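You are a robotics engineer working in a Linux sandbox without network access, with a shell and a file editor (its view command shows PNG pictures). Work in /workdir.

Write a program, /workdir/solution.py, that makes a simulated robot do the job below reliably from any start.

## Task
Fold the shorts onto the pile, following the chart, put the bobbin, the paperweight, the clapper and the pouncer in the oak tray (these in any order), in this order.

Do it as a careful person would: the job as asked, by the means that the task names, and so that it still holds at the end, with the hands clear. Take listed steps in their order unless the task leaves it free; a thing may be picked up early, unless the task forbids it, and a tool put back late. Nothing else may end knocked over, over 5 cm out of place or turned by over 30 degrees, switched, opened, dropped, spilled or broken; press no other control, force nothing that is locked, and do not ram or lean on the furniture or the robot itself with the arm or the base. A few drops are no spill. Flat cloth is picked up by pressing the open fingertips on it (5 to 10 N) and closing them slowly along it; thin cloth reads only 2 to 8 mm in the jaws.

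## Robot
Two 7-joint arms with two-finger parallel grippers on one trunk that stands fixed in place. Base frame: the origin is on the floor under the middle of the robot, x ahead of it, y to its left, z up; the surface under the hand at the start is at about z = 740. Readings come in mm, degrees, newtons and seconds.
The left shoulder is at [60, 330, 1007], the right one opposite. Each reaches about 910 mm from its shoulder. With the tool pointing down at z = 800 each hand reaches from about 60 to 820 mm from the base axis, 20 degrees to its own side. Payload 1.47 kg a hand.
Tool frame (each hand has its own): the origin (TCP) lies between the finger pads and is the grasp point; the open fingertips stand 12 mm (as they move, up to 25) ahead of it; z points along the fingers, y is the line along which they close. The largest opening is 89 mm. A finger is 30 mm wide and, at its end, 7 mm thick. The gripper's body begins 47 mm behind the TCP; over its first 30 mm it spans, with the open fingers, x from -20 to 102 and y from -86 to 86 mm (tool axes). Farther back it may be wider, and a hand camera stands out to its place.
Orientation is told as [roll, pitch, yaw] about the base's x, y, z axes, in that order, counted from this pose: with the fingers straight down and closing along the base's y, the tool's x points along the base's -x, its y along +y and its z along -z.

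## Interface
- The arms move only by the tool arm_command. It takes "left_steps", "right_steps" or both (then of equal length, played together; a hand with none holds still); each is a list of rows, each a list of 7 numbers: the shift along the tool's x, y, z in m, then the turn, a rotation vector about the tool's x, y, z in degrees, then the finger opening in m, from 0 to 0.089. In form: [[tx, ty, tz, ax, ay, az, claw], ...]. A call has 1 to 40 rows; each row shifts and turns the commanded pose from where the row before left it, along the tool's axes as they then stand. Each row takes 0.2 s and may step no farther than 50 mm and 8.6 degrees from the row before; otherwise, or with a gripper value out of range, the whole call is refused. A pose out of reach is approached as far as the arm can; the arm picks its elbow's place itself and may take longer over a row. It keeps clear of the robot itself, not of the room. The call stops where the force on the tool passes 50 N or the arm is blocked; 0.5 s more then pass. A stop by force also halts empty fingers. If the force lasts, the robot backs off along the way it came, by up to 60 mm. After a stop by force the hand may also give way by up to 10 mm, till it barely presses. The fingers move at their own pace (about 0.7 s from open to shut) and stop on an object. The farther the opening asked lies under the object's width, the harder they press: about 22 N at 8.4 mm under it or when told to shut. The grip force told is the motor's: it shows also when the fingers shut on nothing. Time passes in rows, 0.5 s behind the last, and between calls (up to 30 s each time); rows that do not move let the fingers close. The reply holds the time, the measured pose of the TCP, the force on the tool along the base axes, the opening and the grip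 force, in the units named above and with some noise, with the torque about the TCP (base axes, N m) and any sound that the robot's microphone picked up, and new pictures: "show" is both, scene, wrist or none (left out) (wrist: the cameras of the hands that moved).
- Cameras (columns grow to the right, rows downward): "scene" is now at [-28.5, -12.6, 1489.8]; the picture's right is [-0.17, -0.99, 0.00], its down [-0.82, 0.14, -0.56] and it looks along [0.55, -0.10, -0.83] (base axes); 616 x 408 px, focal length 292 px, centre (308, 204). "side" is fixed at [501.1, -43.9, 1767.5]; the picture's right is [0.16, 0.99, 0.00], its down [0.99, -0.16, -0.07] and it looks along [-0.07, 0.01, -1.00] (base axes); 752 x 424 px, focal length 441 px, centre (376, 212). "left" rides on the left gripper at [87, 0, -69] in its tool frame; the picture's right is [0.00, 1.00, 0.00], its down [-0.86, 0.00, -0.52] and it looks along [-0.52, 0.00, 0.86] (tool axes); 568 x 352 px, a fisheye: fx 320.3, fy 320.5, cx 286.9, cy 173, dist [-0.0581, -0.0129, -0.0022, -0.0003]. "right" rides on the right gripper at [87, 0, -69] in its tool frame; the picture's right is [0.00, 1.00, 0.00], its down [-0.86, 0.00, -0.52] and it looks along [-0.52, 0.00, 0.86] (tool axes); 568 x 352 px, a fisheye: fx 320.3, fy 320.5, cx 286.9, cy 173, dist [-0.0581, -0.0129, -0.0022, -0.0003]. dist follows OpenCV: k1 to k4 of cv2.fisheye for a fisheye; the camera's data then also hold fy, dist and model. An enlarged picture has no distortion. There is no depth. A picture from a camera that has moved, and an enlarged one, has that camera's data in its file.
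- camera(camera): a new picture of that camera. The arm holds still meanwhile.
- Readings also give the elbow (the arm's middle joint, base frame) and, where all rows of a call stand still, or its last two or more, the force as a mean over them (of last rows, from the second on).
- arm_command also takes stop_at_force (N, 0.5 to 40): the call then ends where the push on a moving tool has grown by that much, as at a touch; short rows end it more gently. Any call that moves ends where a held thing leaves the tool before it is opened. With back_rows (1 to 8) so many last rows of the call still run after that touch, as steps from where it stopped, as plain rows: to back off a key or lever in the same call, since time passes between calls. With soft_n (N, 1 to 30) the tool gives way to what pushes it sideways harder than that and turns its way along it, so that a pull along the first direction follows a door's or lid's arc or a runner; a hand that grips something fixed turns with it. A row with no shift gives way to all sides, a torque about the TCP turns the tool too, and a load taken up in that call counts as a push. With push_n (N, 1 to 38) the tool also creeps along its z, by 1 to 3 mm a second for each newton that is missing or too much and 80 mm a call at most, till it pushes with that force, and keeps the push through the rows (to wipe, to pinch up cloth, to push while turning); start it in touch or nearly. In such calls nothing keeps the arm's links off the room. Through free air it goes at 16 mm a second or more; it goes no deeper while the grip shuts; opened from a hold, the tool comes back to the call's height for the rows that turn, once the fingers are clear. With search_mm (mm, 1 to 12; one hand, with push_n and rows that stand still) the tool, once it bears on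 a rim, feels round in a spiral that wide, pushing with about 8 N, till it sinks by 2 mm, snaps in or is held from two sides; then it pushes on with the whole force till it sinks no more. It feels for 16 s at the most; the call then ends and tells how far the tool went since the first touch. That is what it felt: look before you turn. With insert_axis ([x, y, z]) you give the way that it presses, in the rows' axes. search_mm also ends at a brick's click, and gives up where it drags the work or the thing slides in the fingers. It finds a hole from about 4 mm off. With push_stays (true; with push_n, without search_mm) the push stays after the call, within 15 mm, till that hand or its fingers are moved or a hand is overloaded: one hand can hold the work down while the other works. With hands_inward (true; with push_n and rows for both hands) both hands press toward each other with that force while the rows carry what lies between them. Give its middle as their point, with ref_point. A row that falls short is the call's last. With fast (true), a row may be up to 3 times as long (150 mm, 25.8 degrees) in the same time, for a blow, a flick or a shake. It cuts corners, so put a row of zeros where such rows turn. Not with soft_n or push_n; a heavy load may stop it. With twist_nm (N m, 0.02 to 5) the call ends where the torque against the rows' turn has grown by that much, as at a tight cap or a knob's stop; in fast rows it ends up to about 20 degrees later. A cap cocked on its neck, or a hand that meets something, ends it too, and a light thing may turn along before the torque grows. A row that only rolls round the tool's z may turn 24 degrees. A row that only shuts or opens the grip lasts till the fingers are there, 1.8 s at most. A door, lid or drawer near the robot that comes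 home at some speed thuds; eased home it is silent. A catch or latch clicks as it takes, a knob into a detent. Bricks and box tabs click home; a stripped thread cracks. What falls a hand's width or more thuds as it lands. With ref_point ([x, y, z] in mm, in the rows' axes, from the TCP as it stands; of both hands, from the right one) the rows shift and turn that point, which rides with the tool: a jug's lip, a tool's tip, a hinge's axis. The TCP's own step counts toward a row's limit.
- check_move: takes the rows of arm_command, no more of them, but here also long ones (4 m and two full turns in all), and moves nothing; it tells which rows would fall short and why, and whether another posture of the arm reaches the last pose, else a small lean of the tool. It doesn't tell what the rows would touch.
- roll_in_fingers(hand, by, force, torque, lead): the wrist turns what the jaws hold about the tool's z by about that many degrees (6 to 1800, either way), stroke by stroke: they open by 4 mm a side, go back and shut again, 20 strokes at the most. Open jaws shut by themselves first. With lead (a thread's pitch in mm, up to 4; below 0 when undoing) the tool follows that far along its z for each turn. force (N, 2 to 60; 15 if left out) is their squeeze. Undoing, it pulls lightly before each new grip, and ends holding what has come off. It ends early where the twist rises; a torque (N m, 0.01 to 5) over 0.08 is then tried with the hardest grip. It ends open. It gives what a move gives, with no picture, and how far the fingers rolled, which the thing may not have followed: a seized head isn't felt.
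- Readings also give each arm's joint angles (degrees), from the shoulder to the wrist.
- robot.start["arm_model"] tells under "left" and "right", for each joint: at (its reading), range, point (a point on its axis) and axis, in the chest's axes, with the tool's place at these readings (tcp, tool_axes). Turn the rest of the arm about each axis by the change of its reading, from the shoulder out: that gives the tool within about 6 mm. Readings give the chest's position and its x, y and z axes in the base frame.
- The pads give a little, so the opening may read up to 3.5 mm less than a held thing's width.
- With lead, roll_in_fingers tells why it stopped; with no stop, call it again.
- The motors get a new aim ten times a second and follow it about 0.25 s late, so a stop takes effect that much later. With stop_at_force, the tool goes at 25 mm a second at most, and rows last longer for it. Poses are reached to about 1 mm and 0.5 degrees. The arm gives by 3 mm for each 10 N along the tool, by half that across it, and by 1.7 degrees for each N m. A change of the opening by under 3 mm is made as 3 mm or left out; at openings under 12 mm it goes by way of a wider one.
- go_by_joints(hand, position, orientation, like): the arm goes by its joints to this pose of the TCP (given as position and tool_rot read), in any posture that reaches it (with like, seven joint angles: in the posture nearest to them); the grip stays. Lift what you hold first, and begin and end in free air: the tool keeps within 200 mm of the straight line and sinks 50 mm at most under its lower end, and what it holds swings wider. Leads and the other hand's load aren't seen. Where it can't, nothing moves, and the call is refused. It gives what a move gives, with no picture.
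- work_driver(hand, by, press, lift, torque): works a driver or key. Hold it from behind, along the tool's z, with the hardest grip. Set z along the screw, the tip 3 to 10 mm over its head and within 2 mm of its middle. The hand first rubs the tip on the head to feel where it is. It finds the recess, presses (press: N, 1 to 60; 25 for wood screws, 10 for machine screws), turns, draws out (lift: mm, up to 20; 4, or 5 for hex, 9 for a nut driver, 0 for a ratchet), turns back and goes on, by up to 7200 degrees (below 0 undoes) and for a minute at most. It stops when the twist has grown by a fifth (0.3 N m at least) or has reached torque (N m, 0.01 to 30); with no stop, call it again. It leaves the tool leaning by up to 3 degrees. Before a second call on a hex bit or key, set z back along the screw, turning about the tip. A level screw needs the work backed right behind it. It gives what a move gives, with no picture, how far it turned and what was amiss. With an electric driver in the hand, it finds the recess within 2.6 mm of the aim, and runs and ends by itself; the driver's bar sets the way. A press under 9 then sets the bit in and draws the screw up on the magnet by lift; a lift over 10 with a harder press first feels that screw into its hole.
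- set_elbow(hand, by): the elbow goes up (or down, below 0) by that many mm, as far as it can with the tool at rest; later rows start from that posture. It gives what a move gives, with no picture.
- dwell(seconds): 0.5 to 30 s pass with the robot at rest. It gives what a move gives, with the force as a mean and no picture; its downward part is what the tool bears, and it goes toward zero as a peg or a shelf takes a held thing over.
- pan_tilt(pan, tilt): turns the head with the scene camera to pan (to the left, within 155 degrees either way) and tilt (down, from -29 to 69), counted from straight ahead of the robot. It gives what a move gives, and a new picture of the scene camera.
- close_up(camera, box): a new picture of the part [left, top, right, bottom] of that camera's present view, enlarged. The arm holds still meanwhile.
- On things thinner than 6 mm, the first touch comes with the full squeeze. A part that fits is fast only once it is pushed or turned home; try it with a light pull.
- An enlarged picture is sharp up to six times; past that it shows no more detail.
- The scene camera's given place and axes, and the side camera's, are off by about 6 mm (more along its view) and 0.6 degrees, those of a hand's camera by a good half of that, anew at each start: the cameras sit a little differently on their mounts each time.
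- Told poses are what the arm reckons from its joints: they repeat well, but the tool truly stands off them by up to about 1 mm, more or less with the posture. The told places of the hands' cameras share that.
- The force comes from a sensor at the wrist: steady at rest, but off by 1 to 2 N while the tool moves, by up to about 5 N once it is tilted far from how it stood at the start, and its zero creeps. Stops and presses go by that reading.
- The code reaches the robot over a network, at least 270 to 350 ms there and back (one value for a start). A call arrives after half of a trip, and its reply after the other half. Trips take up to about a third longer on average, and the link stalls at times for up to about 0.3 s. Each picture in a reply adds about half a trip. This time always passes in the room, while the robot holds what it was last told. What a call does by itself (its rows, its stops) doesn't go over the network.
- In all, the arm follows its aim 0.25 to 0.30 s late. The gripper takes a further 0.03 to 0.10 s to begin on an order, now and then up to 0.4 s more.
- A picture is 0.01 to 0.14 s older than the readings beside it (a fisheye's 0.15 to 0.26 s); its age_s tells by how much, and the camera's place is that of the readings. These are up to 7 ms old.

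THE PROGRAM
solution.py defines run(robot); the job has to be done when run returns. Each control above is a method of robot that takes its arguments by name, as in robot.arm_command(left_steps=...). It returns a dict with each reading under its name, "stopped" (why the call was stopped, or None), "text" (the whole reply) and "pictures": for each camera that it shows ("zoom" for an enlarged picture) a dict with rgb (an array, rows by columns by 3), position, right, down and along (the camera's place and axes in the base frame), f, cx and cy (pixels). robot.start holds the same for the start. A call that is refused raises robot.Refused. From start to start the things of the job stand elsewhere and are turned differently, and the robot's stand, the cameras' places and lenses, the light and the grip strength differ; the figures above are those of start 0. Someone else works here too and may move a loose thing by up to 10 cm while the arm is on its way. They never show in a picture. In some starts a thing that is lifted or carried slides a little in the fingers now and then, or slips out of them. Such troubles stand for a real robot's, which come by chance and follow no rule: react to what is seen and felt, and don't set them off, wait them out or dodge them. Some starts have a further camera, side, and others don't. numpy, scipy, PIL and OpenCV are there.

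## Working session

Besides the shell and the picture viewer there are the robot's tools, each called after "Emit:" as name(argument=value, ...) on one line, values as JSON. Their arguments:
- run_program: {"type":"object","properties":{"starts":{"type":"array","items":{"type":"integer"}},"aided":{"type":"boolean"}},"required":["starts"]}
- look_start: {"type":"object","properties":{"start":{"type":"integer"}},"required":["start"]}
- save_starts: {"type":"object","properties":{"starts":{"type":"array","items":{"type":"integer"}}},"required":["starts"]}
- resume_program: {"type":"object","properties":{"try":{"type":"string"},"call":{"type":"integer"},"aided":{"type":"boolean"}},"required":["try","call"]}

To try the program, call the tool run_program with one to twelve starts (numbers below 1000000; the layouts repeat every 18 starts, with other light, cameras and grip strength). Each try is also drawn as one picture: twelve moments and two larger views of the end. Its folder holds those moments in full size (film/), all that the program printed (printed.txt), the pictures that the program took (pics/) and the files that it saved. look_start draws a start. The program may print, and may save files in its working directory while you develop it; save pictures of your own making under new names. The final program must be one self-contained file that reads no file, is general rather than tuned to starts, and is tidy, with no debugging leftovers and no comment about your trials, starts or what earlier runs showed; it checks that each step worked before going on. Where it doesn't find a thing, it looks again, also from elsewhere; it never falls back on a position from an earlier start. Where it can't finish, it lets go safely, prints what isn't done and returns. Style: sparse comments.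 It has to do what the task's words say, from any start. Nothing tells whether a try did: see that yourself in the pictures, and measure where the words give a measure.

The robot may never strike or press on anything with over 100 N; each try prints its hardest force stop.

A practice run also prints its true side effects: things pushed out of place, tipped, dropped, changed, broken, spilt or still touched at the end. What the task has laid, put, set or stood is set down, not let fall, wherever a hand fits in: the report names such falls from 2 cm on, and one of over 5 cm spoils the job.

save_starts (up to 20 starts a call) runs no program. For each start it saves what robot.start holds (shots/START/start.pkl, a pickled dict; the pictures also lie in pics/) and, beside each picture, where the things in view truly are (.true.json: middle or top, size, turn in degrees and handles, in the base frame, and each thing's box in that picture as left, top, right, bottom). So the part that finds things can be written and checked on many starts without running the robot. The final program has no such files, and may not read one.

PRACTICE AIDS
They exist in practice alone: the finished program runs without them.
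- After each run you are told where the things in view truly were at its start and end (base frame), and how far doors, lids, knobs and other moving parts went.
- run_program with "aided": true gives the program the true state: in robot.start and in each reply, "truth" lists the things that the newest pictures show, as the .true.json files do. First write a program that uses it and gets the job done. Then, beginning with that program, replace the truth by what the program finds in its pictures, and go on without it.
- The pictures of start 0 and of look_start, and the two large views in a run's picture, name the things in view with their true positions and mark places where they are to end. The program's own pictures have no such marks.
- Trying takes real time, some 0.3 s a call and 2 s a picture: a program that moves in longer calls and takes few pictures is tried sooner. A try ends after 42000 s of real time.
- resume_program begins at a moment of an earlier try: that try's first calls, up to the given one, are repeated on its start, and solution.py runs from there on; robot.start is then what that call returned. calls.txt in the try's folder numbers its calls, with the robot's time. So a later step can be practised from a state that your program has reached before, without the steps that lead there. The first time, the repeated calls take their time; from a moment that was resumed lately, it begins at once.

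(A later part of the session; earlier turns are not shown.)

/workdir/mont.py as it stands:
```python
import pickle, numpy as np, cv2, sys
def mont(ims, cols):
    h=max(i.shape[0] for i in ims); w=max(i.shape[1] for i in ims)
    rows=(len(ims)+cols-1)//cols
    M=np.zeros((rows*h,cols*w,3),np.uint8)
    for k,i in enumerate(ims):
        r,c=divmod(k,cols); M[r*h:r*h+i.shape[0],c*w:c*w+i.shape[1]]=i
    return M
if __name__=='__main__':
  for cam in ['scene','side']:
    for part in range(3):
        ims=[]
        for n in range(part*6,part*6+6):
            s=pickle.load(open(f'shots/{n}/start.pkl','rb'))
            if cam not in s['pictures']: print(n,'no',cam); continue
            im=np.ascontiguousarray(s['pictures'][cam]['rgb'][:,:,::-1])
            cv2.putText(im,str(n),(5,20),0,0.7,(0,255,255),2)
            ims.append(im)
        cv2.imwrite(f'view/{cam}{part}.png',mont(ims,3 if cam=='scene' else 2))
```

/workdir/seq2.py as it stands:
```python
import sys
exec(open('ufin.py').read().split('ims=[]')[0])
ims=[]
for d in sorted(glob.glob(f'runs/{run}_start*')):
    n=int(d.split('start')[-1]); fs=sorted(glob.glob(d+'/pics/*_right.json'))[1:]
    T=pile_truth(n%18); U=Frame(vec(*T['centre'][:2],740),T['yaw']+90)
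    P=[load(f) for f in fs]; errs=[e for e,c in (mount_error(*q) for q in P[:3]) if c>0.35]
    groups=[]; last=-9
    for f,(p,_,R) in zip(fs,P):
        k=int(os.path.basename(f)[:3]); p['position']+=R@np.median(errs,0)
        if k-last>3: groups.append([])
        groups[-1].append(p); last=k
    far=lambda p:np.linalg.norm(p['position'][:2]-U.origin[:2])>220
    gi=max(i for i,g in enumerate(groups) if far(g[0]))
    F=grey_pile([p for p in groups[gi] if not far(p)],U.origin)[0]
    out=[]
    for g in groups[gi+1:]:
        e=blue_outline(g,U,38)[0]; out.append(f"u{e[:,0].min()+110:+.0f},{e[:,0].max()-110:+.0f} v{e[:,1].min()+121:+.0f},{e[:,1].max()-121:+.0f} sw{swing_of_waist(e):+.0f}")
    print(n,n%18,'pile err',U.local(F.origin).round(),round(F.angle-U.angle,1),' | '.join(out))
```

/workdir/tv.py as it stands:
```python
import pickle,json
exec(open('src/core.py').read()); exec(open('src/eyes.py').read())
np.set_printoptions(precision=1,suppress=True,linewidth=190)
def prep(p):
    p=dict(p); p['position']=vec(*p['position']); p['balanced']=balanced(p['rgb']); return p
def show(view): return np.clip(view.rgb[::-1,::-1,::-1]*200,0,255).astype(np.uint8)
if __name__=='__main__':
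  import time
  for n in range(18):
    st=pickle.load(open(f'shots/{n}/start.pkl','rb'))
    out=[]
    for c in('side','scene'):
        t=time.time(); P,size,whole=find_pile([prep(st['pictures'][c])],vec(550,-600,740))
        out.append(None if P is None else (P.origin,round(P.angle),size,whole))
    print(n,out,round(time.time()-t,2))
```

Emit:
run_program(starts=[900,902,904,906,907,908,909,911,912,914,916,917])

```text
start 900: the program ran to its end; ended at 308 s after 163 calls; force stops 0; side effects: none; picture: runs/051_start900/film.png
truly, at the start (base frame, mm): blue shorts middle [484.0, -200.0, 743.0], its own corners (two of the hem, then the upper outer ends) [[303.0, 40.0, 748.0], [303.0, -440.0, 748.0], [667.0, -348.0, 748.0], [666.0, -55.0, 752.0]], the middle of its top edge [667.0, -200.0, 742.0], 100% lying open; bobbin middle [323.0, 106.0, 760.0], turned 94.0 degrees; hem tray top [582.0, 120.0, 744.0], turned -99.0 degrees; paperweight middle [443.0, 154.0, 758.0], turned 97.0 degrees; clapper middle [441.0, 274.0, 756.0], turned -105.0 degrees; pouncer middle [415.0, 81.0, 753.0], turned -82.0 degrees; oak tray middle [582.0, 120.0, 752.0], turned -99.0 degrees; folding chart middle [827.0, -134.0, 873.0], turned -99.0 degrees
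truly, at the end (base frame, mm): blue shorts middle [478.0, -585.0, 782.0], its own corners (two of the hem, then the upper outer ends) [[505.0, -703.0, 775.0], [516.0, -720.0, 780.0], [562.0, -639.0, 772.0], [578.0, -643.0, 787.0]], the middle of its top edge [606.0, -510.0, 779.0], 30% lying open; bobbin middle [608.0, 173.0, 764.0], turned 120.0 degrees; hem tray top [582.0, 122.0, 744.0], turned -98.0 degrees; paperweight middle [547.0, 147.0, 762.0], turned 112.0 degrees; clapper middle [570.0, 68.0, 760.0], turned 170.0 degrees; pouncer middle [608.0, 114.0, 757.0], turned -96.0 degrees; oak tray middle [582.0, 122.0, 752.0], turned -98.0 degrees; folded grey shorts middle [497.0, -600.0, 763.0], turned -100.0 degrees; folded grey shorts middle [496.0, -588.0, 747.0], turned -102.0 degrees

start 902: the program ran to its end; ended at 369 s after 187 calls; force stops 0; side effects: none; picture: runs/051_start902/film.png
truly, at the start (base frame, mm): blue shorts middle [584.0, -250.0, 743.0], its own corners (two of the hem, then the upper outer ends) [[403.0, -10.0, 748.0], [403.0, -490.0, 748.0], [767.0, -397.0, 748.0], [766.0, -105.0, 752.0]], the middle of its top edge [767.0, -250.0, 742.0], 100% lying open; bobbin middle [426.0, 171.0, 760.0], turned 2.0 degrees; hem tray top [678.0, 69.0, 744.0], turned -83.0 degrees; paperweight middle [584.0, 249.0, 758.0], turned 89.0 degrees; clapper middle [453.0, 265.0, 756.0], turned 145.0 degrees; pouncer middle [501.0, 56.0, 753.0], turned 24.0 degrees
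truly, at the end (base frame, mm): blue shorts middle [585.0, -654.0, 782.0], its own corners (two of the hem, then the upper outer ends) [[639.0, -746.0, 772.0], [656.0, -781.0, 769.0], [696.0, -686.0, 772.0], [704.0, -689.0, 787.0]], the middle of its top edge [696.0, -551.0, 787.0], 31% lying open; bobbin middle [691.0, 126.0, 764.0], turned 37.0 degrees; hem tray top [678.0, 70.0, 744.0], turned -83.0 degrees; paperweight middle [640.0, 84.0, 762.0], turned 105.0 degrees; clapper middle [692.0, 16.0, 760.0], turned -175.0 degrees; pouncer middle [710.0, 71.0, 757.0], turned 99.0 degrees; oak tray middle [678.0, 70.0, 752.0], turned -83.0 degrees

start 904: the program ran to its end; ended at 358 s after 186 calls; force stops 0; side effects: none; picture: runs/051_start904/film.png
truly, at the start (base frame, mm): blue shorts middle [584.0, -250.0, 743.0], its own corners (two of the hem, then the upper outer ends) [[403.0, -10.0, 748.0], [403.0, -490.0, 748.0], [767.0, -397.0, 748.0], [766.0, -105.0, 752.0]], the middle of its top edge [767.0, -250.0, 742.0], 100% lying open; bobbin middle [463.0, 47.0, 760.0], turned -86.0 degrees; hem tray top [742.0, 126.0, 744.0], turned -79.0 degrees; paperweight middle [511.0, 117.0, 758.0], turned 116.0 degrees; clapper middle [550.0, 228.0, 756.0], turned -106.0 degrees; pouncer middle [555.0, 22.0, 753.0], turned -65.0 degrees; oak tray middle [742.0, 126.0, 752.0], turned -79.0 degrees
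truly, at the end (base frame, mm): blue shorts middle [708.0, -656.0, 781.0], its own corners (two of the hem, then the upper outer ends) [[706.0, -745.0, 773.0], [716.0, -792.0, 755.0], [785.0, -742.0, 772.0], [786.0, -743.0, 797.0]], the middle of its top edge [836.0, -625.0, 772.0], 31% lying open; bobbin middle [780.0, 190.0, 764.0], turned -42.0 degrees; hem tray top [743.0, 126.0, 744.0], turned -79.0 degrees; paperweight middle [703.0, 139.0, 762.0], turned 153.0 degrees; clapper middle [751.0, 74.0, 760.0], turned -169.0 degrees; pouncer middle [768.0, 131.0, 757.0], turned -82.0 degrees; oak tray middle [743.0, 126.0, 752.0], turned -79.0 degrees

start 906: the program ran to its end; ended at 336 s after 168 calls; force stops 0; side effects: none; picture: runs/051_start906/film.png
truly, at the start (base frame, mm): blue shorts middle [484.0, -100.0, 743.0], its own corners (two of the hem, then the upper outer ends) [[303.0, 140.0, 748.0], [303.0, -340.0, 748.0], [667.0, -248.0, 748.0], [666.0, 45.0, 752.0]], the middle of its top edge [667.0, -100.0, 742.0], 100% lying open; bobbin middle [385.0, 346.0, 760.0], turned -13.0 degrees; hem tray top [636.0, 225.0, 744.0], turned 13.0 degrees; paperweight middle [486.0, 402.0, 758.0], turned -41.0 degrees; clapper middle [315.0, 399.0, 756.0], turned 79.0 degrees; pouncer middle [443.0, 270.0, 753.0], turned 169.0 degrees; oak tray middle [636.0, 225.0, 752.0], turned 13.0 degrees; folding chart middle [841.0, -208.0, 873.0], turned -93.0 degrees
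truly, at the end (base frame, mm): blue shorts middle [477.0, -493.0, 781.0], its own corners (two of the hem, then the upper outer ends) [[541.0, -588.0, 774.0], [560.0, -608.0, 774.0], [582.0, -510.0, 772.0], [601.0, -502.0, 789.0]], the middle of its top edge [568.0, -370.0, 777.0], 31% lying open; bobbin middle [574.0, 242.0, 764.0], turned -4.0 degrees; hem tray top [636.0, 225.0, 744.0], turned 13.0 degrees; paperweight middle [630.0, 255.0, 762.0], turned -37.0 degrees; clapper middle [644.0, 193.0, 760.0], turned 12.0 degrees; pouncer middle [678.0, 267.0, 757.0], turned 103.0 degrees; folded grey shorts middle [490.0, -506.0, 763.0], turned -81.0 degrees; folded grey shorts middle [488.0, -503.0, 747.0], turned -84.0 degrees; oak tray middle [636.0, 225.0, 752.0], turned 13.0 degrees; folding chart middle [841.0, -208.0, 873.0], turned -93.0 degrees

start 907: the program ran to its end; ended at 369 s after 189 calls; force stops 0; side effects: none; picture: runs/051_start907/film.png
truly, at the start (base frame, mm): blue shorts middle [584.0, -250.0, 743.0], its own corners (two of the hem, then the upper outer ends) [[403.0, -10.0, 748.0], [403.0, -490.0, 748.0], [767.0, -397.0, 748.0], [766.0, -105.0, 752.0]], the middle of its top edge [767.0, -250.0, 742.0], 100% lying open; bobbin middle [444.0, 203.0, 760.0], turned -3.0 degrees; hem tray top [727.0, 127.0, 744.0], turned -64.0 degrees; paperweight middle [532.0, 128.0, 758.0], turned -161.0 degrees; clapper middle [434.0, 72.0, 756.0], turned 127.0 degrees; pouncer middle [544.0, 266.0, 753.0], turned 119.0 degrees
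truly, at the end (base frame, mm): blue shorts middle [614.0, -648.0, 781.0], its own corners (two of the hem, then the upper outer ends) [[664.0, -750.0, 773.0], [679.0, -772.0, 765.0], [724.0, -692.0, 774.0], [724.0, -688.0, 792.0]], the middle of its top edge [732.0, -554.0, 782.0], 32% lying open; bobbin middle [720.0, 184.0, 764.0], turned 40.0 degrees; hem tray top [727.0, 127.0, 744.0], turned -64.0 degrees; paperweight middle [683.0, 128.0, 762.0], turned -112.0 degrees; clapper middle [753.0, 78.0, 760.0], turned -156.0 degrees; pouncer middle [757.0, 139.0, 757.0], turned 118.0 degrees; oak tray middle [727.0, 127.0, 752.0], turned -64.0 degrees

start 908: the program ran to its end; ended at 325 s after 171 calls; force stops 0; side effects: none; picture: runs/051_start908/film.png
truly, at the start (base frame, mm): blue shorts middle [534.0, -250.0, 743.0], its own corners (two of the hem, then the upper outer ends) [[353.0, -10.0, 748.0], [353.0, -490.0, 748.0], [717.0, -398.0, 748.0], [716.0, -105.0, 752.0]], the middle of its top edge [717.0, -250.0, 742.0], 100% lying open; bobbin middle [368.0, 228.0, 760.0], turned -150.0 degrees; hem tray top [629.0, 81.0, 744.0], turned -102.0 degrees; paperweight middle [459.0, 57.0, 758.0], turned -20.0 degrees; clapper middle [413.0, 149.0, 756.0], turned 168.0 degrees; pouncer middle [473.0, 280.0, 753.0], turned 14.0 degrees; oak tray middle [629.0, 81.0, 752.0], turned -102.0 degrees
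truly, at the end (base frame, mm): blue shorts middle [560.0, -613.0, 782.0], its own corners (two of the hem, then the upper outer ends) [[609.0, -699.0, 772.0], [636.0, -737.0, 768.0], [670.0, -654.0, 771.0], [680.0, -641.0, 789.0]], the middle of its top edge [672.0, -512.0, 776.0], 32% lying open; bobbin middle [657.0, 132.0, 764.0], turned -144.0 degrees; hem tray top [629.0, 83.0, 744.0], turned -102.0 degrees; paperweight middle [597.0, 109.0, 762.0], turned 1.0 degrees; clapper middle [623.0, 28.0, 760.0], turned 165.0 degrees; pouncer middle [660.0, 72.0, 757.0], turned 81.0 degrees; oak tray middle [629.0, 83.0, 752.0], turned -102.0 degrees; folded grey shorts middle [569.0, -623.0, 763.0], turned -88.0 degrees; folded grey shorts middle [565.0, -623.0, 747.0], turned -91.0 degrees

start 909: the program ran to its end; ended at 351 s after 181 calls; force stops 0; side effects: none; picture: runs/051_start909/film.png
truly, at the start (base frame, mm): blue shorts middle [584.0, -250.0, 743.0], its own corners (two of the hem, then the upper outer ends) [[403.0, -10.0, 748.0], [403.0, -490.0, 748.0], [767.0, -397.0, 748.0], [766.0, -105.0, 752.0]], the middle of its top edge [767.0, -250.0, 742.0], 100% lying open; bobbin middle [615.0, 217.0, 760.0], turned 84.0 degrees; hem tray top [758.0, 95.0, 744.0], turned -101.0 degrees; paperweight middle [543.0, 128.0, 758.0], turned -93.0 degrees; clapper middle [431.0, 162.0, 756.0], turned 104.0 degrees; pouncer middle [498.0, 23.0, 753.0], turned -18.0 degrees; oak tray middle [758.0, 95.0, 752.0], turned -101.0 degrees
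truly, at the end (base frame, mm): blue shorts middle [613.0, -660.0, 780.0], its own corners (two of the hem, then the upper outer ends) [[713.0, -730.0, 771.0], [732.0, -735.0, 771.0], [721.0, -640.0, 772.0], [729.0, -625.0, 786.0]], the middle of its top edge [654.0, -513.0, 776.0], 32% lying open; bobbin middle [787.0, 147.0, 764.0], turned 86.0 degrees; hem tray top [759.0, 95.0, 744.0], turned -101.0 degrees; paperweight middle [728.0, 122.0, 762.0], turned -81.0 degrees; clapper middle [750.0, 41.0, 760.0], turned 166.0 degrees; pouncer middle [792.0, 89.0, 757.0], turned -101.0 degrees

start 911: the program ran to its end; ended at 320 s after 161 calls; force stops 0; side effects: none; picture: runs/051_start911/film.png
truly, at the start (base frame, mm): blue shorts middle [534.0, -250.0, 743.0], its own corners (two of the hem, then the upper outer ends) [[353.0, -10.0, 748.0], [353.0, -490.0, 748.0], [717.0, -397.0, 748.0], [716.0, -105.0, 752.0]], the middle of its top edge [717.0, -250.0, 742.0], 100% lying open; bobbin middle [508.0, 251.0, 760.0], turned 10.0 degrees; hem tray top [650.0, 84.0, 744.0], turned -105.0 degrees; paperweight middle [501.0, 153.0, 758.0], turned 173.0 degrees; clapper middle [395.0, 170.0, 756.0], turned 23.0 degrees; pouncer middle [391.0, 16.0, 753.0], turned -95.0 degrees; oak tray middle [650.0, 84.0, 752.0], turned -105.0 degrees
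truly, at the end (base frame, mm): blue shorts middle [539.0, -653.0, 781.0], its own corners (two of the hem, then the upper outer ends) [[582.0, -745.0, 772.0], [598.0, -778.0, 764.0], [643.0, -702.0, 770.0], [655.0, -695.0, 789.0]], the middle of its top edge [662.0, -564.0, 779.0], 32% lying open; bobbin middle [684.0, 135.0, 764.0], turned 5.0 degrees; hem tray top [651.0, 86.0, 744.0], turned -105.0 degrees; paperweight middle [620.0, 115.0, 762.0], turned 180.0 degrees; clapper middle [638.0, 35.0, 760.0], turned -16.0 degrees; pouncer middle [681.0, 74.0, 757.0], turned -103.0 degrees; oak tray middle [651.0, 86.0, 752.0], turned -105.0 degrees; folded grey shorts middle [545.0, -664.0, 763.0], turned -92.0 degrees; folded grey shorts middle [540.0, -661.0, 747.0], turned -95.0 degrees

start 912: the program ran to its end; ended at 338 s after 171 calls; force stops 0; side effects: none; picture: runs/051_start912/film.png
truly, at the start (base frame, mm): blue shorts middle [484.0, -150.0, 743.0], its own corners (two of the hem, then the upper outer ends) [[303.0, 90.0, 748.0], [303.0, -390.0, 748.0], [667.0, -298.0, 748.0], [666.0, -5.0, 752.0]], the middle of its top edge [667.0, -150.0, 742.0], 100% lying open; bobbin middle [428.0, 168.0, 760.0], turned 57.0 degrees; hem tray top [564.0, 184.0, 744.0], turned -85.0 degrees; paperweight middle [382.0, 360.0, 758.0], turned 8.0 degrees; clapper middle [321.0, 244.0, 756.0], turned -81.0 degrees; pouncer middle [571.0, 337.0, 753.0], turned 71.0 degrees; oak tray middle [564.0, 184.0, 752.0], turned -85.0 degrees
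truly, at the end (base frame, mm): blue shorts middle [557.0, -535.0, 782.0], its own corners (two of the hem, then the upper outer ends) [[586.0, -645.0, 777.0], [597.0, -666.0, 774.0], [642.0, -591.0, 772.0], [670.0, -584.0, 786.0]], the middle of its top edge [681.0, -455.0, 773.0], 31% lying open; bobbin middle [606.0, 244.0, 764.0], turned 85.0 degrees; hem tray top [564.0, 185.0, 744.0], turned -85.0 degrees; paperweight middle [528.0, 203.0, 762.0], turned 7.0 degrees; clapper middle [571.0, 133.0, 760.0], turned 4.0 degrees; pouncer middle [597.0, 186.0, 757.0], turned 93.0 degrees; oak tray middle [564.0, 185.0, 752.0], turned -85.0 degrees; folded grey shorts middle [568.0, -551.0, 763.0], turned -105.0 degrees; folded grey shorts middle [570.0, -535.0, 747.0], turned -107.0 degrees

start 914: the program ran to its end; ended at 343 s after 178 calls; force stops 0; side effects: none; picture: runs/051_start914/film.png
truly, at the start (base frame, mm): blue shorts middle [534.0, -250.0, 743.0], its own corners (two of the hem, then the upper outer ends) [[353.0, -10.0, 748.0], [353.0, -490.0, 748.0], [717.0, -397.0, 748.0], [716.0, -105.0, 752.0]], the middle of its top edge [717.0, -250.0, 742.0], 100% lying open; bobbin middle [480.0, 61.0, 760.0], turned -96.0 degrees; hem tray top [725.0, 102.0, 744.0], turned -107.0 degrees; paperweight middle [358.0, 254.0, 758.0], turned 132.0 degrees; clapper middle [459.0, 148.0, 756.0], turned -2.0 degrees; pouncer middle [582.0, 20.0, 753.0], turned -110.0 degrees; oak tray middle [725.0, 102.0, 752.0], turned -107.0 degrees; folding chart middle [859.0, -247.0, 873.0], turned -88.0 degrees
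truly, at the end (base frame, mm): blue shorts middle [598.0, -654.0, 783.0], its own corners (two of the hem, then the upper outer ends) [[665.0, -719.0, 772.0], [692.0, -747.0, 774.0], [693.0, -684.0, 775.0], [711.0, -678.0, 789.0]], the middle of its top edge [694.0, -542.0, 778.0], 30% lying open; bobbin middle [771.0, 146.0, 764.0], turned -76.0 degrees; hem tray top [725.0, 102.0, 744.0], turned -107.0 degrees; paperweight middle [696.0, 132.0, 762.0], turned 130.0 degrees; clapper middle [711.0, 51.0, 760.0], turned -19.0 degrees; pouncer middle [751.0, 93.0, 757.0], turned -107.0 degrees; oak tray middle [725.0, 102.0, 752.0], turned -107.0 degrees

start 916: the program ran to its end; ended at 322 s after 163 calls; force stops 0; side effects: none; picture: runs/051_start916/film.png
truly, at the start (base frame, mm): blue shorts middle [484.0, -250.0, 743.0], its own corners (two of the hem, then the upper outer ends) [[303.0, -10.0, 748.0], [303.0, -490.0, 748.0], [667.0, -398.0, 748.0], [666.0, -105.0, 752.0]], the middle of its top edge [667.0, -250.0, 742.0], 100% lying open; bobbin middle [352.0, 71.0, 760.0], turned 107.0 degrees; hem tray top [682.0, 92.0, 744.0], turned -114.0 degrees; paperweight middle [392.0, 139.0, 758.0], turned 82.0 degrees; clapper middle [410.0, 277.0, 756.0], turned 69.0 degrees; pouncer middle [498.0, 3.0, 753.0], turned 96.0 degrees
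truly, at the end (base frame, mm): blue shorts middle [526.0, -611.0, 782.0], its own corners (two of the hem, then the upper outer ends) [[589.0, -700.0, 772.0], [605.0, -720.0, 768.0], [627.0, -640.0, 772.0], [643.0, -635.0, 795.0]], the middle of its top edge [625.0, -508.0, 773.0], 30% lying open; bobbin middle [722.0, 135.0, 764.0], turned 123.0 degrees; hem tray top [682.0, 93.0, 744.0], turned -114.0 degrees; paperweight middle [654.0, 128.0, 762.0], turned 88.0 degrees; clapper middle [658.0, 46.0, 760.0], turned -25.0 degrees; pouncer middle [709.0, 77.0, 757.0], turned 68.0 degrees; oak tray middle [682.0, 93.0, 752.0], turned -114.0 degrees; folded grey shorts middle [535.0, -632.0, 763.0], turned -88.0 degrees; folded grey shorts middle [531.0, -632.0, 747.0], turned -91.0 degrees; folding chart middle [836.0, -328.0, 873.0], turned -97.0 degrees

start 917: the program ran to its end; ended at 312 s after 165 calls; force stops 0; side effects: none; picture: runs/051_start917/film.png
truly, at the start (base frame, mm): blue shorts middle [584.0, -250.0, 743.0], its own corners (two of the hem, then the upper outer ends) [[403.0, -10.0, 748.0], [403.0, -490.0, 748.0], [767.0, -397.0, 748.0], [766.0, -105.0, 752.0]], the middle of its top edge [767.0, -250.0, 742.0], 100% lying open; bobbin middle [580.0, 242.0, 760.0], turned -87.0 degrees; hem tray top [799.0, 97.0, 744.0], turned -89.0 degrees; paperweight middle [536.0, 143.0, 758.0], turned -105.0 degrees; clapper middle [420.0, 171.0, 756.0], turned -97.0 degrees; pouncer middle [505.0, 46.0, 753.0], turned 131.0 degrees; oak tray middle [799.0, 97.0, 752.0], turned -89.0 degrees
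truly, at the end (base frame, mm): blue shorts middle [695.0, -632.0, 781.0], its own corners (two of the hem, then the upper outer ends) [[753.0, -727.0, 779.0], [779.0, -754.0, 782.0], [793.0, -667.0, 772.0], [807.0, -653.0, 787.0]], the middle of its top edge [795.0, -531.0, 773.0], 31% lying open; bobbin middle [816.0, 153.0, 764.0], turned -77.0 degrees; hem tray top [799.0, 97.0, 744.0], turned -89.0 degrees; paperweight middle [761.0, 117.0, 762.0], turned -84.0 degrees; clapper middle [800.0, 43.0, 760.0], turned 0.0 degrees; pouncer middle [831.0, 97.0, 757.0], turned 91.0 degrees
```

```bash
cd /workdir; python3 ufin.py 051; cp view/s.png view/a.png; python3 seq2.py 051
```

```text
900 edges [-9.  0.] [-12.  -8.] size [217. 234.] [-2. -8.] box [216. 232.] -2.7 [497.0, -600.0, 763.0] -100.0
902 edges [0. 2.] [ 2. -9.] size [222. 231.] [  3. -11.] box [222. 231.] 0.0 [594.0, -664.0, 763.0] -87.0
904 edges [3. 8.] [ 5. -4.] size [222. 230.] [  3. -12.] box [220. 231.] 2.2 [706.0, -669.0, 763.0] -120.0
906 edges [-4.  8.] [5. 5.] size [229. 239.] [10. -3.] box [227. 237.] 2.5 [490.0, -506.0, 763.0] -81.0
907 edges [4. 8.] [ 3. -6.] size [219. 228.] [  0. -14.] box [219. 228.] 0.0 [615.0, -659.0, 763.0] -93.0
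908 edges [-1.  4.] [ 6. -6.] size [227. 232.] [  8. -10.] box [226. 232.] 0.8 [569.0, -623.0, 763.0] -88.0
909 edges [1. 7.] [8. 7.] size [227. 242.] [8. 0.] box [223. 239.] 3.6 [624.0, -669.0, 763.0] -62.0
911 edges [3. 9.] [10. -7.] size [227. 226.] [  8. -16.] box [227. 226.] -0.5 [545.0, -664.0, 763.0] -92.0
912 edges [-3.  8.] [1. 4.] size [224. 238.] [ 5. -4.] box [223. 231.] 7.7 [568.0, -551.0, 763.0] -105.0
914 edges [-6.  7.] [ -9. -15.] size [217. 220.] [ -2. -22.] box [217. 220.] 0.0 [614.0, -658.0, 763.0] -83.0
916 edges [ 3. 20.] [8. 5.] size [225. 227.] [  6. -15.] box [224. 225.] 2.0 [535.0, -631.0, 763.0] -88.0
917 edges [1. 6.] [-3. -2.] size [216. 234.] [-3. -8.] box [216. 234.] 0.7 [705.0, -643.0, 763.0] -88.0
900 0 pile err [1. 0.] -0.3 u-7,-11 v-1,-5 sw-9 | u-9,-12 v+0,-8 sw-9
902 2 pile err [1. 4.] -1.5 u-1,+3 v+12,-7 sw-3 | u+0,+3 v+2,-8 sw-3 | u+0,+2 v+2,-9 sw-4
904 4 pile err [5. 5.] -0.5 u+9,+5 v+26,+9 sw+4 | u+4,+6 v+9,-2 sw-5 | u+3,+5 v+8,-4 sw-5
906 6 pile err [1. 5.] -0.5 u-3,+5 v+9,+6 sw+11 | u-4,+5 v+8,+5 sw+10
907 7 pile err [2. 3.] -0.3 u+9,+12 v+15,-4 sw-2 | u+4,+4 v+15,-5 sw-1 | u+4,+3 v+8,-6 sw-2 | u+4,+3 v+8,-6 sw-2
908 8 pile err [1. 3.] -0.5 u-2,+6 v+11,-4 sw-1 | u-2,+6 v+5,-5 sw-1 | u-1,+6 v+4,-6 sw-2
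909 9 pile err [4. 5.] 0.1 u+4,+8 v+8,+7 sw+12 | u+1,+8 v+7,+7 sw+12
911 11 pile err [3. 2.] 0.1 u+2,+10 v+9,-6 sw-6 | u+3,+10 v+9,-7 sw-6
912 12 pile err [3. 0.] 0.3 u-2,+3 v+8,+5 sw+10 | u-3,+1 v+8,+4 sw+9
914 14 pile err [ 1. -0.] -1.1 u-5,-7 v+12,-10 sw-10 | u-5,-7 v+7,-10 sw-10 | u-6,-9 v+7,-15 sw-11
916 16 pile err [4. 3.] -0.5 u+3,+7 v+19,+5 sw+10 | u+3,+8 v+20,+5 sw+10
917 17 pile err [3. 4.] -0.5 u+2,-2 v+6,-2 sw+3 | u+1,-3 v+6,-2 sw+3
```

View /workdir/view/a.png

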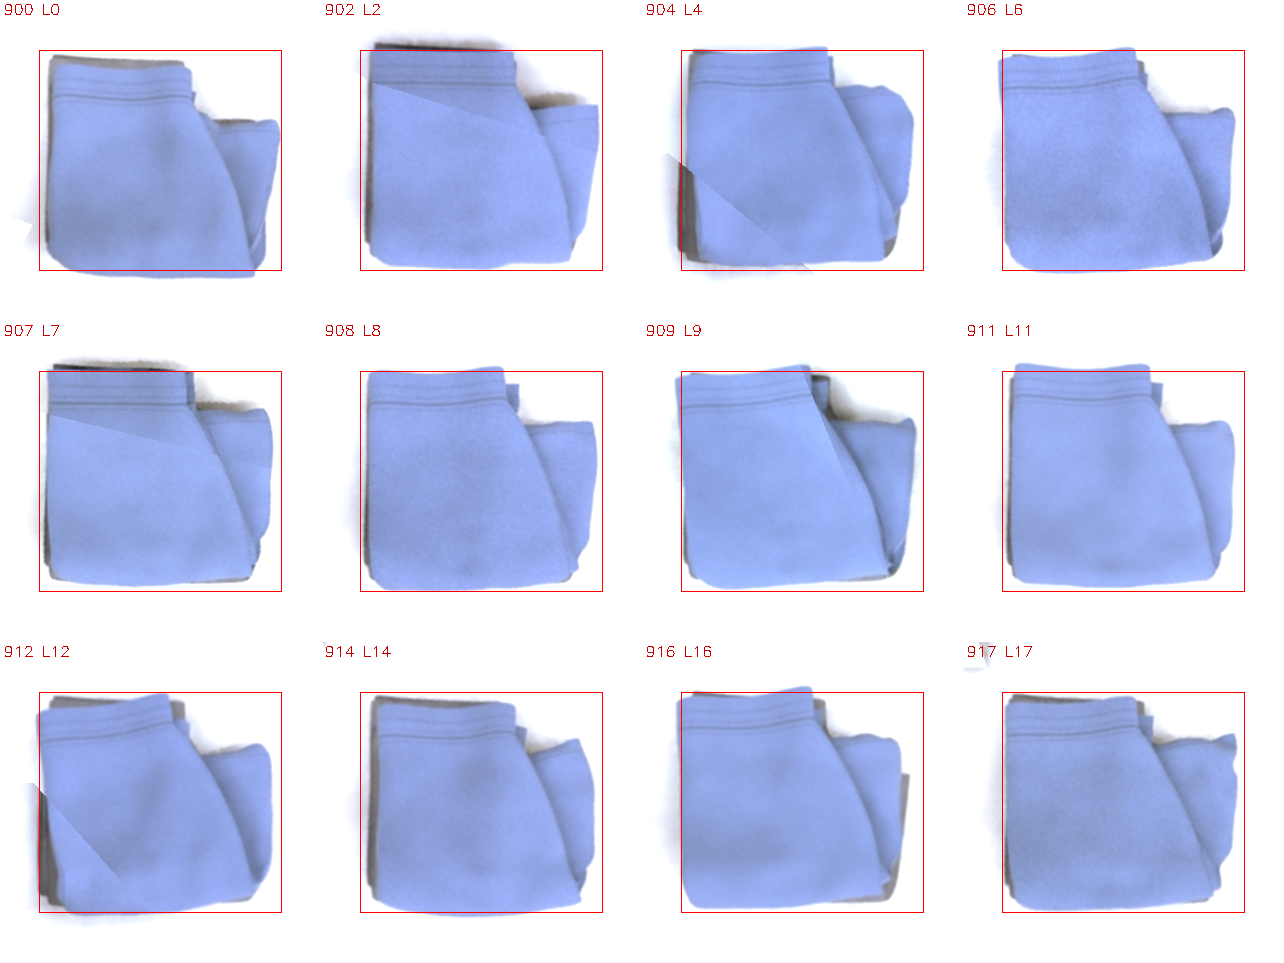

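```bash
cd /workdir; cmp solution.py final_051.py && cmp solution.py runs/051_start900/solution.py && echo same; grep -nE "open\(|pickle|imwrite|truth|print\(|#" solution.py; cat runs/051_start*/printed.txt | wc -c
```

```text
same
74:    # An elbow behind the left shoulder must not swing out into the room.
457:CREASE = 163.0  # from the hems to the second fold
458:FLARE = 16.0    # how far the hems are drawn outward as they go up
459:BITE = 45.0     # how much of the folded edge is taken up to carry the shorts
489:        # The corner on the waistband's right is the empty one; that side is thin and shows short.
589:            # The inner finger stays put while the outer one scoops the edge in.
630:            # Across, height, yaw, pitch and roll of the hand at the hem; across and height of the one at the waist.
687:        # The narrow waist end swings to the right as it hangs; the way of laying makes up for that.
701:            # From a hand that leans far the shorts hang like a tent, so at a far pile the run is cut short.
770:            # The left hand has to reach the right hem, so that leg is first slid inward.
818:            print(f'Not done neatly: the folded shorts are {off:.0f} mm off the edges or the size of the pile.')
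822:# Width in the jaws and the fingertips' height. The tall things go last.
824:# Places in the tray, with its length along the reach and across it.
832:LIFT, CARRY = 60.0, 44.0  # the way slopes down to the tray, so that a slip does no harm
977:            # From so near, only an upright thing's place can be judged.
983:                # Beside a thing that leans on something, the fingers may not get all the way down.
1081:        print(f'Stopped, because {trouble}. Not done: {", ".join(undone) or "parking the arm"}.')
0
```

Emit:
run_program(starts=[901,903,905,910,913,915])

```text
start 901: the program ran to its end; ended at 348 s after 177 calls; force stops 0; side effects: none; picture: runs/052_start901/film.png
truly, at the start (base frame, mm): blue shorts middle [434.0, -250.0, 743.0], its own corners (two of the hem, then the upper outer ends) [[253.0, -10.0, 748.0], [253.0, -490.0, 748.0], [617.0, -398.0, 748.0], [616.0, -105.0, 752.0]], the middle of its top edge [617.0, -250.0, 742.0], 100% lying open; bobbin middle [446.0, 242.0, 760.0], turned -55.0 degrees; hem tray top [539.0, 93.0, 744.0], turned -95.0 degrees; paperweight middle [258.0, 30.0, 758.0], turned -90.0 degrees; clapper middle [298.0, 309.0, 756.0], turned 156.0 degrees; pouncer middle [391.0, 156.0, 753.0], turned -107.0 degrees; oak tray middle [539.0, 93.0, 752.0], turned -95.0 degrees; folding chart middle [767.0, -268.0, 873.0], turned -78.0 degrees
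truly, at the end (base frame, mm): blue shorts middle [461.0, -639.0, 780.0], its own corners (two of the hem, then the upper outer ends) [[537.0, -741.0, 772.0], [569.0, -726.0, 764.0], [571.0, -640.0, 772.0], [577.0, -645.0, 787.0]], the middle of its top edge [537.0, -508.0, 786.0], 33% lying open; bobbin middle [563.0, 151.0, 764.0], turned -46.0 degrees; hem tray top [539.0, 96.0, 744.0], turned -94.0 degrees; paperweight middle [505.0, 120.0, 762.0], turned -38.0 degrees; clapper middle [542.0, 42.0, 760.0], turned 173.0 degrees; pouncer middle [571.0, 90.0, 757.0], turned -91.0 degrees; oak tray middle [539.0, 96.0, 752.0], turned -94.0 degrees; folding chart middle [767.0, -268.0, 873.0], turned -78.0 degrees; folded grey shorts middle [472.0, -652.0, 763.0], turned -73.0 degrees; folded grey shorts middle [464.0, -644.0, 747.0], turned -76.0 degrees

start 903: the program ran to its end; ended at 326 s after 166 calls; force stops 0; side effects: none; picture: runs/052_start903/film.png
truly, at the start (base frame, mm): blue shorts middle [434.0, -250.0, 743.0], its own corners (two of the hem, then the upper outer ends) [[253.0, -10.0, 748.0], [253.0, -490.0, 748.0], [617.0, -398.0, 748.0], [616.0, -105.0, 752.0]], the middle of its top edge [617.0, -250.0, 742.0], 100% lying open; bobbin middle [378.0, 143.0, 760.0], turned 88.0 degrees; hem tray top [540.0, 141.0, 744.0], turned -84.0 degrees; paperweight middle [282.0, 30.0, 758.0], turned 72.0 degrees; clapper middle [318.0, 250.0, 756.0], turned 100.0 degrees; pouncer middle [386.0, 30.0, 753.0], turned -114.0 degrees; oak tray middle [540.0, 141.0, 752.0], turned -84.0 degrees; folding chart middle [747.0, -139.0, 873.0], turned -89.0 degrees
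truly, at the end (base frame, mm): blue shorts middle [405.0, -647.0, 781.0], its own corners (two of the hem, then the upper outer ends) [[434.0, -762.0, 772.0], [454.0, -764.0, 770.0], [489.0, -701.0, 772.0], [512.0, -711.0, 782.0]], the middle of its top edge [534.0, -572.0, 782.0], 32% lying open; bobbin middle [551.0, 197.0, 764.0], turned 124.0 degrees; hem tray top [540.0, 142.0, 744.0], turned -84.0 degrees; paperweight middle [499.0, 156.0, 762.0], turned 129.0 degrees; clapper middle [546.0, 87.0, 760.0], turned -177.0 degrees; pouncer middle [571.0, 142.0, 757.0], turned -82.0 degrees; oak tray middle [540.0, 142.0, 752.0], turned -84.0 degrees; folding chart middle [747.0, -139.0, 873.0], turned -89.0 degrees; folded grey shorts middle [415.0, -662.0, 763.0], turned -99.0 degrees; folded grey shorts middle [413.0, -652.0, 747.0], turned -101.0 degrees

start 905: the program ran to its end; ended at 329 s after 168 calls; force stops 0; side effects: none; picture: runs/052_start905/film.png
truly, at the start (base frame, mm): blue shorts middle [434.0, -200.0, 743.0], its own corners (two of the hem, then the upper outer ends) [[253.0, 40.0, 748.0], [253.0, -440.0, 748.0], [617.0, -348.0, 748.0], [616.0, -55.0, 752.0]], the middle of its top edge [617.0, -200.0, 742.0], 100% lying open; bobbin middle [433.0, 58.0, 760.0], turned 95.0 degrees; hem tray top [587.0, 152.0, 744.0], turned -102.0 degrees; paperweight middle [354.0, 245.0, 758.0], turned -18.0 degrees; clapper middle [276.0, 143.0, 756.0], turned -56.0 degrees; pouncer middle [278.0, 247.0, 753.0], turned -2.0 degrees; oak tray middle [587.0, 152.0, 752.0], turned -102.0 degrees; folding chart middle [808.0, -287.0, 873.0], turned -89.0 degrees
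truly, at the end (base frame, mm): blue shorts middle [522.0, -538.0, 781.0], its own corners (two of the hem, then the upper outer ends) [[570.0, -639.0, 782.0], [593.0, -654.0, 773.0], [621.0, -571.0, 772.0], [642.0, -567.0, 788.0]], the middle of its top edge [629.0, -433.0, 776.0], 31% lying open; bobbin middle [616.0, 205.0, 764.0], turned 119.0 degrees; hem tray top [588.0, 154.0, 744.0], turned -101.0 degrees; paperweight middle [555.0, 181.0, 762.0], turned -1.0 degrees; clapper middle [585.0, 101.0, 760.0], turned -12.0 degrees; pouncer middle [621.0, 144.0, 757.0], turned 81.0 degrees; oak tray middle [588.0, 154.0, 752.0], turned -101.0 degrees; folded grey shorts middle [534.0, -554.0, 763.0], turned -87.0 degrees; folded grey shorts middle [531.0, -555.0, 747.0], turned -89.0 degrees; folding chart middle [808.0, -287.0, 873.0], turned -89.0 degrees

start 910: the program ran to its end; ended at 315 s after 165 calls; force stops 0; side effects: none; picture: runs/052_start910/film.png
truly, at the start (base frame, mm): blue shorts middle [434.0, -250.0, 743.0], its own corners (two of the hem, then the upper outer ends) [[253.0, -10.0, 748.0], [253.0, -490.0, 748.0], [617.0, -398.0, 748.0], [616.0, -105.0, 752.0]], the middle of its top edge [617.0, -250.0, 742.0], 100% lying open; bobbin middle [292.0, 184.0, 760.0], turned -69.0 degrees; hem tray top [528.0, 114.0, 744.0], turned -84.0 degrees; paperweight middle [375.0, 146.0, 758.0], turned 171.0 degrees; clapper middle [282.0, 78.0, 756.0], turned 121.0 degrees; pouncer middle [390.0, 65.0, 753.0], turned -93.0 degrees; oak tray middle [528.0, 114.0, 752.0], turned -84.0 degrees; folding chart middle [731.0, -186.0, 873.0], turned -89.0 degrees
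truly, at the end (base frame, mm): blue shorts middle [389.0, -660.0, 781.0], its own corners (two of the hem, then the upper outer ends) [[448.0, -762.0, 772.0], [472.0, -780.0, 771.0], [491.0, -684.0, 772.0], [503.0, -688.0, 786.0]], the middle of its top edge [489.0, -547.0, 782.0], 31% lying open; bobbin middle [540.0, 172.0, 764.0], turned -30.0 degrees; hem tray top [528.0, 115.0, 744.0], turned -84.0 degrees; paperweight middle [489.0, 132.0, 762.0], turned -153.0 degrees; clapper middle [535.0, 61.0, 760.0], turned -175.0 degrees; pouncer middle [555.0, 115.0, 757.0], turned -82.0 degrees; oak tray middle [528.0, 115.0, 752.0], turned -84.0 degrees; folding chart middle [731.0, -186.0, 873.0], turned -89.0 degrees; folded grey shorts middle [400.0, -672.0, 763.0], turned -87.0 degrees; folded grey shorts middle [396.0, -674.0, 747.0], turned -90.0 degrees

start 913: the program ran to its end; ended at 349 s after 183 calls; force stops 0; side effects: none; picture: runs/052_start913/film.png
truly, at the start (base frame, mm): blue shorts middle [434.0, -150.0, 743.0], its own corners (two of the hem, then the upper outer ends) [[253.0, 90.0, 748.0], [253.0, -390.0, 748.0], [617.0, -298.0, 748.0], [616.0, -5.0, 752.0]], the middle of its top edge [617.0, -150.0, 742.0], 100% lying open; bobbin middle [333.0, 327.0, 760.0], turned 126.0 degrees; hem tray top [509.0, 187.0, 744.0], turned -107.0 degrees; paperweight middle [256.0, 205.0, 758.0], turned 108.0 degrees; clapper middle [367.0, 164.0, 756.0], turned 81.0 degrees; pouncer middle [541.0, 386.0, 753.0], turned 0.0 degrees; oak tray middle [509.0, 187.0, 752.0], turned -107.0 degrees; folding chart middle [767.0, -269.0, 873.0], turned -91.0 degrees
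truly, at the end (base frame, mm): blue shorts middle [450.0, -553.0, 782.0], its own corners (two of the hem, then the upper outer ends) [[506.0, -632.0, 772.0], [529.0, -663.0, 759.0], [558.0, -582.0, 773.0], [572.0, -571.0, 793.0]], the middle of its top edge [555.0, -446.0, 775.0], 32% lying open; bobbin middle [543.0, 236.0, 764.0], turned 110.0 degrees; hem tray top [510.0, 188.0, 744.0], turned -106.0 degrees; paperweight middle [482.0, 218.0, 762.0], turned 124.0 degrees; clapper middle [501.0, 135.0, 760.0], turned 164.0 degrees; pouncer middle [543.0, 176.0, 757.0], turned -103.0 degrees; oak tray middle [510.0, 188.0, 752.0], turned -106.0 degrees; folded grey shorts middle [456.0, -561.0, 763.0], turned -86.0 degrees; folded grey shorts middle [453.0, -561.0, 747.0], turned -88.0 degrees; folding chart middle [767.0, -269.0, 873.0], turned -91.0 degrees

start 915: the program ran to its end; ended at 303 s after 159 calls; force stops 0; side effects: none; picture: runs/052_start915/film.png
truly, at the start (base frame, mm): blue shorts middle [484.0, -300.0, 743.0], its own corners (two of the hem, then the upper outer ends) [[303.0, -60.0, 748.0], [303.0, -540.0, 748.0], [667.0, -448.0, 748.0], [666.0, -155.0, 752.0]], the middle of its top edge [667.0, -300.0, 742.0], 100% lying open; bobbin middle [400.0, 245.0, 760.0], turned 10.0 degrees; hem tray top [581.0, 76.0, 744.0], turned -92.0 degrees; paperweight middle [421.0, 136.0, 758.0], turned 8.0 degrees; clapper middle [344.0, 58.0, 756.0], turned 87.0 degrees; pouncer middle [410.0, -30.0, 753.0], turned -77.0 degrees; oak tray middle [581.0, 76.0, 752.0], turned -92.0 degrees; folding chart middle [801.0, -224.0, 873.0], turned -85.0 degrees
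truly, at the end (base frame, mm): blue shorts middle [441.0, -708.0, 781.0], its own corners (two of the hem, then the upper outer ends) [[472.0, -840.0, 772.0], [486.0, -841.0, 773.0], [528.0, -759.0, 772.0], [541.0, -767.0, 785.0]], the middle of its top edge [566.0, -628.0, 782.0], 31% lying open; bobbin middle [601.0, 134.0, 764.0], turned 21.0 degrees; hem tray top [582.0, 78.0, 744.0], turned -92.0 degrees; paperweight middle [544.0, 100.0, 762.0], turned 34.0 degrees; clapper middle [579.0, 24.0, 760.0], turned 175.0 degrees; pouncer middle [614.0, 74.0, 757.0], turned -89.0 degrees; oak tray middle [582.0, 78.0, 752.0], turned -92.0 degrees; folding chart middle [801.0, -224.0, 873.0], turned -85.0 degrees
```

```bash
cd /workdir; python3 ufin.py 052; python3 - <<'E'
import glob,cv2,os,numpy as np
from ov import mont
ims=[]
for d in sorted(glob.glob('runs/05[12]_start*')):
    fs=sorted(glob.glob(d+'/pics/*_left.png')); print(d[-3:],len(fs),end='; ')
    im=cv2.imread(fs[-1])[:250,140:440].copy(); cv2.putText(im,d[-3:],(3,14),0,0.5,(0,0,255),1); ims.append(cv2.resize(im,None,fx=.75,fy=.75,interpolation=cv2.INTER_AREA))
cv2.imwrite('view/b.png',mont(ims,6))
E
```

```text
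901 edges [-5. 17.] [-1.  3.] size [224. 228.] [  5. -14.] box [224. 228.] 0.0 [472.0, -652.0, 763.0] -73.0
903 edges [-6. 15.] [-2.  2.] size [224. 229.] [  5. -13.] box [224. 229.] -0.5 [415.0, -662.0, 763.0] -99.0
905 edges [-3. 12.] [3. 0.] size [226. 230.] [  7. -12.] box [226. 229.] -0.4 [535.0, -554.0, 763.0] -87.0
910 edges [-1.  3.] [-5. -2.] size [216. 237.] [-3. -5.] box [215. 236.] 1.1 [400.0, -672.0, 763.0] -87.0
913 edges [1. 3.] [13. -8.] size [232. 231.] [ 13. -11.] box [231. 229.] 2.0 [456.0, -561.0, 763.0] -86.0
915 edges [-6.  3.] [-11.  -5.] size [215. 234.] [-4. -8.] box [215. 234.] 0.4 [457.0, -725.0, 763.0] -101.0
900 17; 902 23; 904 20; 906 19; 907 17; 908 17; 909 21; 911 17; 912 17; 914 19; 916 17; 917 20; 901 17; 903 19; 905 19; 910 17; 913 20; 915 17; 
```

View /workdir/view/s.png

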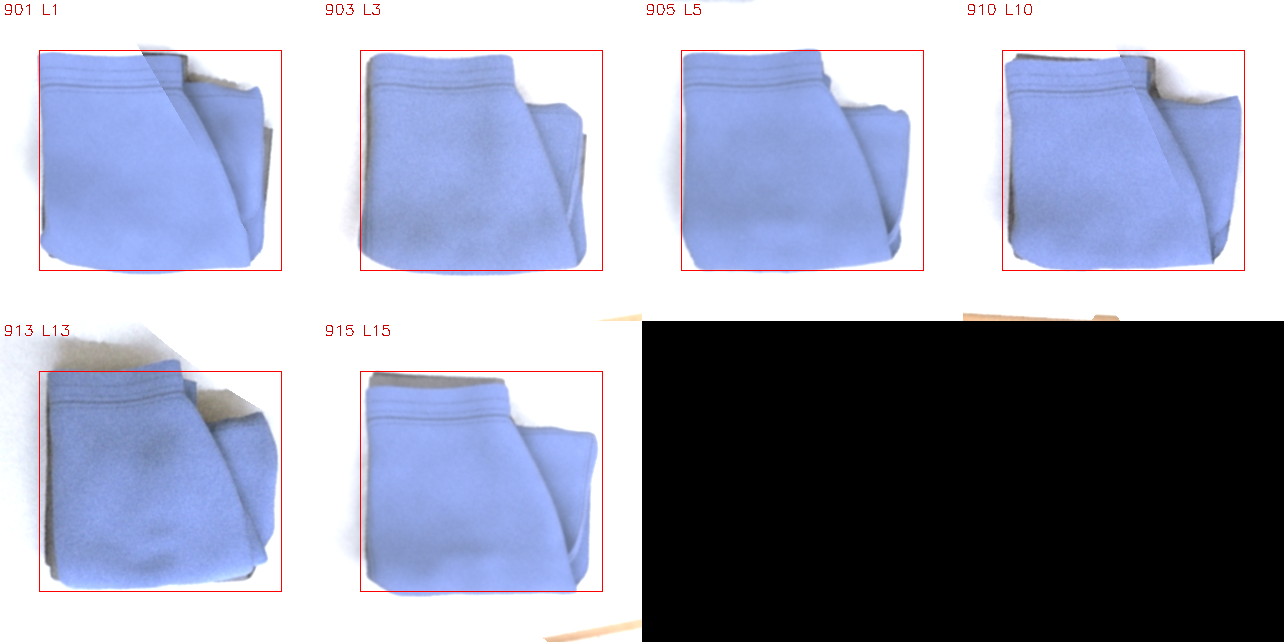

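View /workdir/view/b.png

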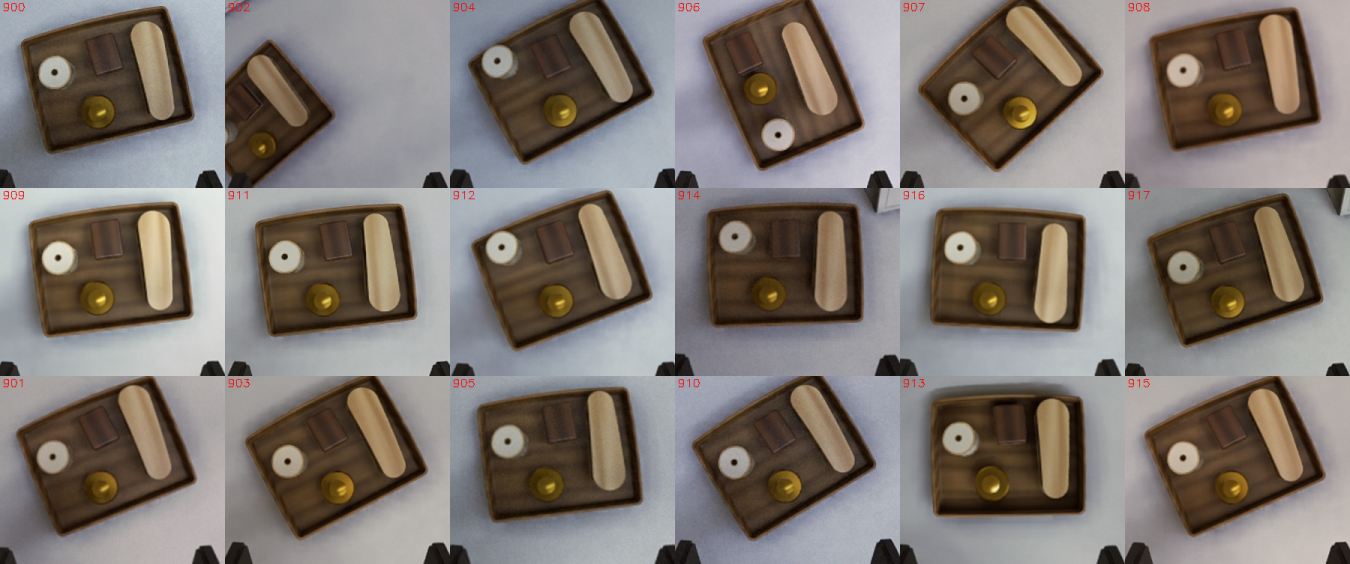

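```bash
cd /workdir && cmp solution.py final_051.py && echo "same as tested build" && python3 -c "import ast;ast.parse(open('solution.py').read());print('parses')" && wc -l solution.py && grep -nE "open\(|pickle|imwrite|imread|\.save\(|np\.load|truth" solution.py; echo "grep exit: $?"
```

```text
same as tested build
parses
1081 solution.py
grep exit: 1
```

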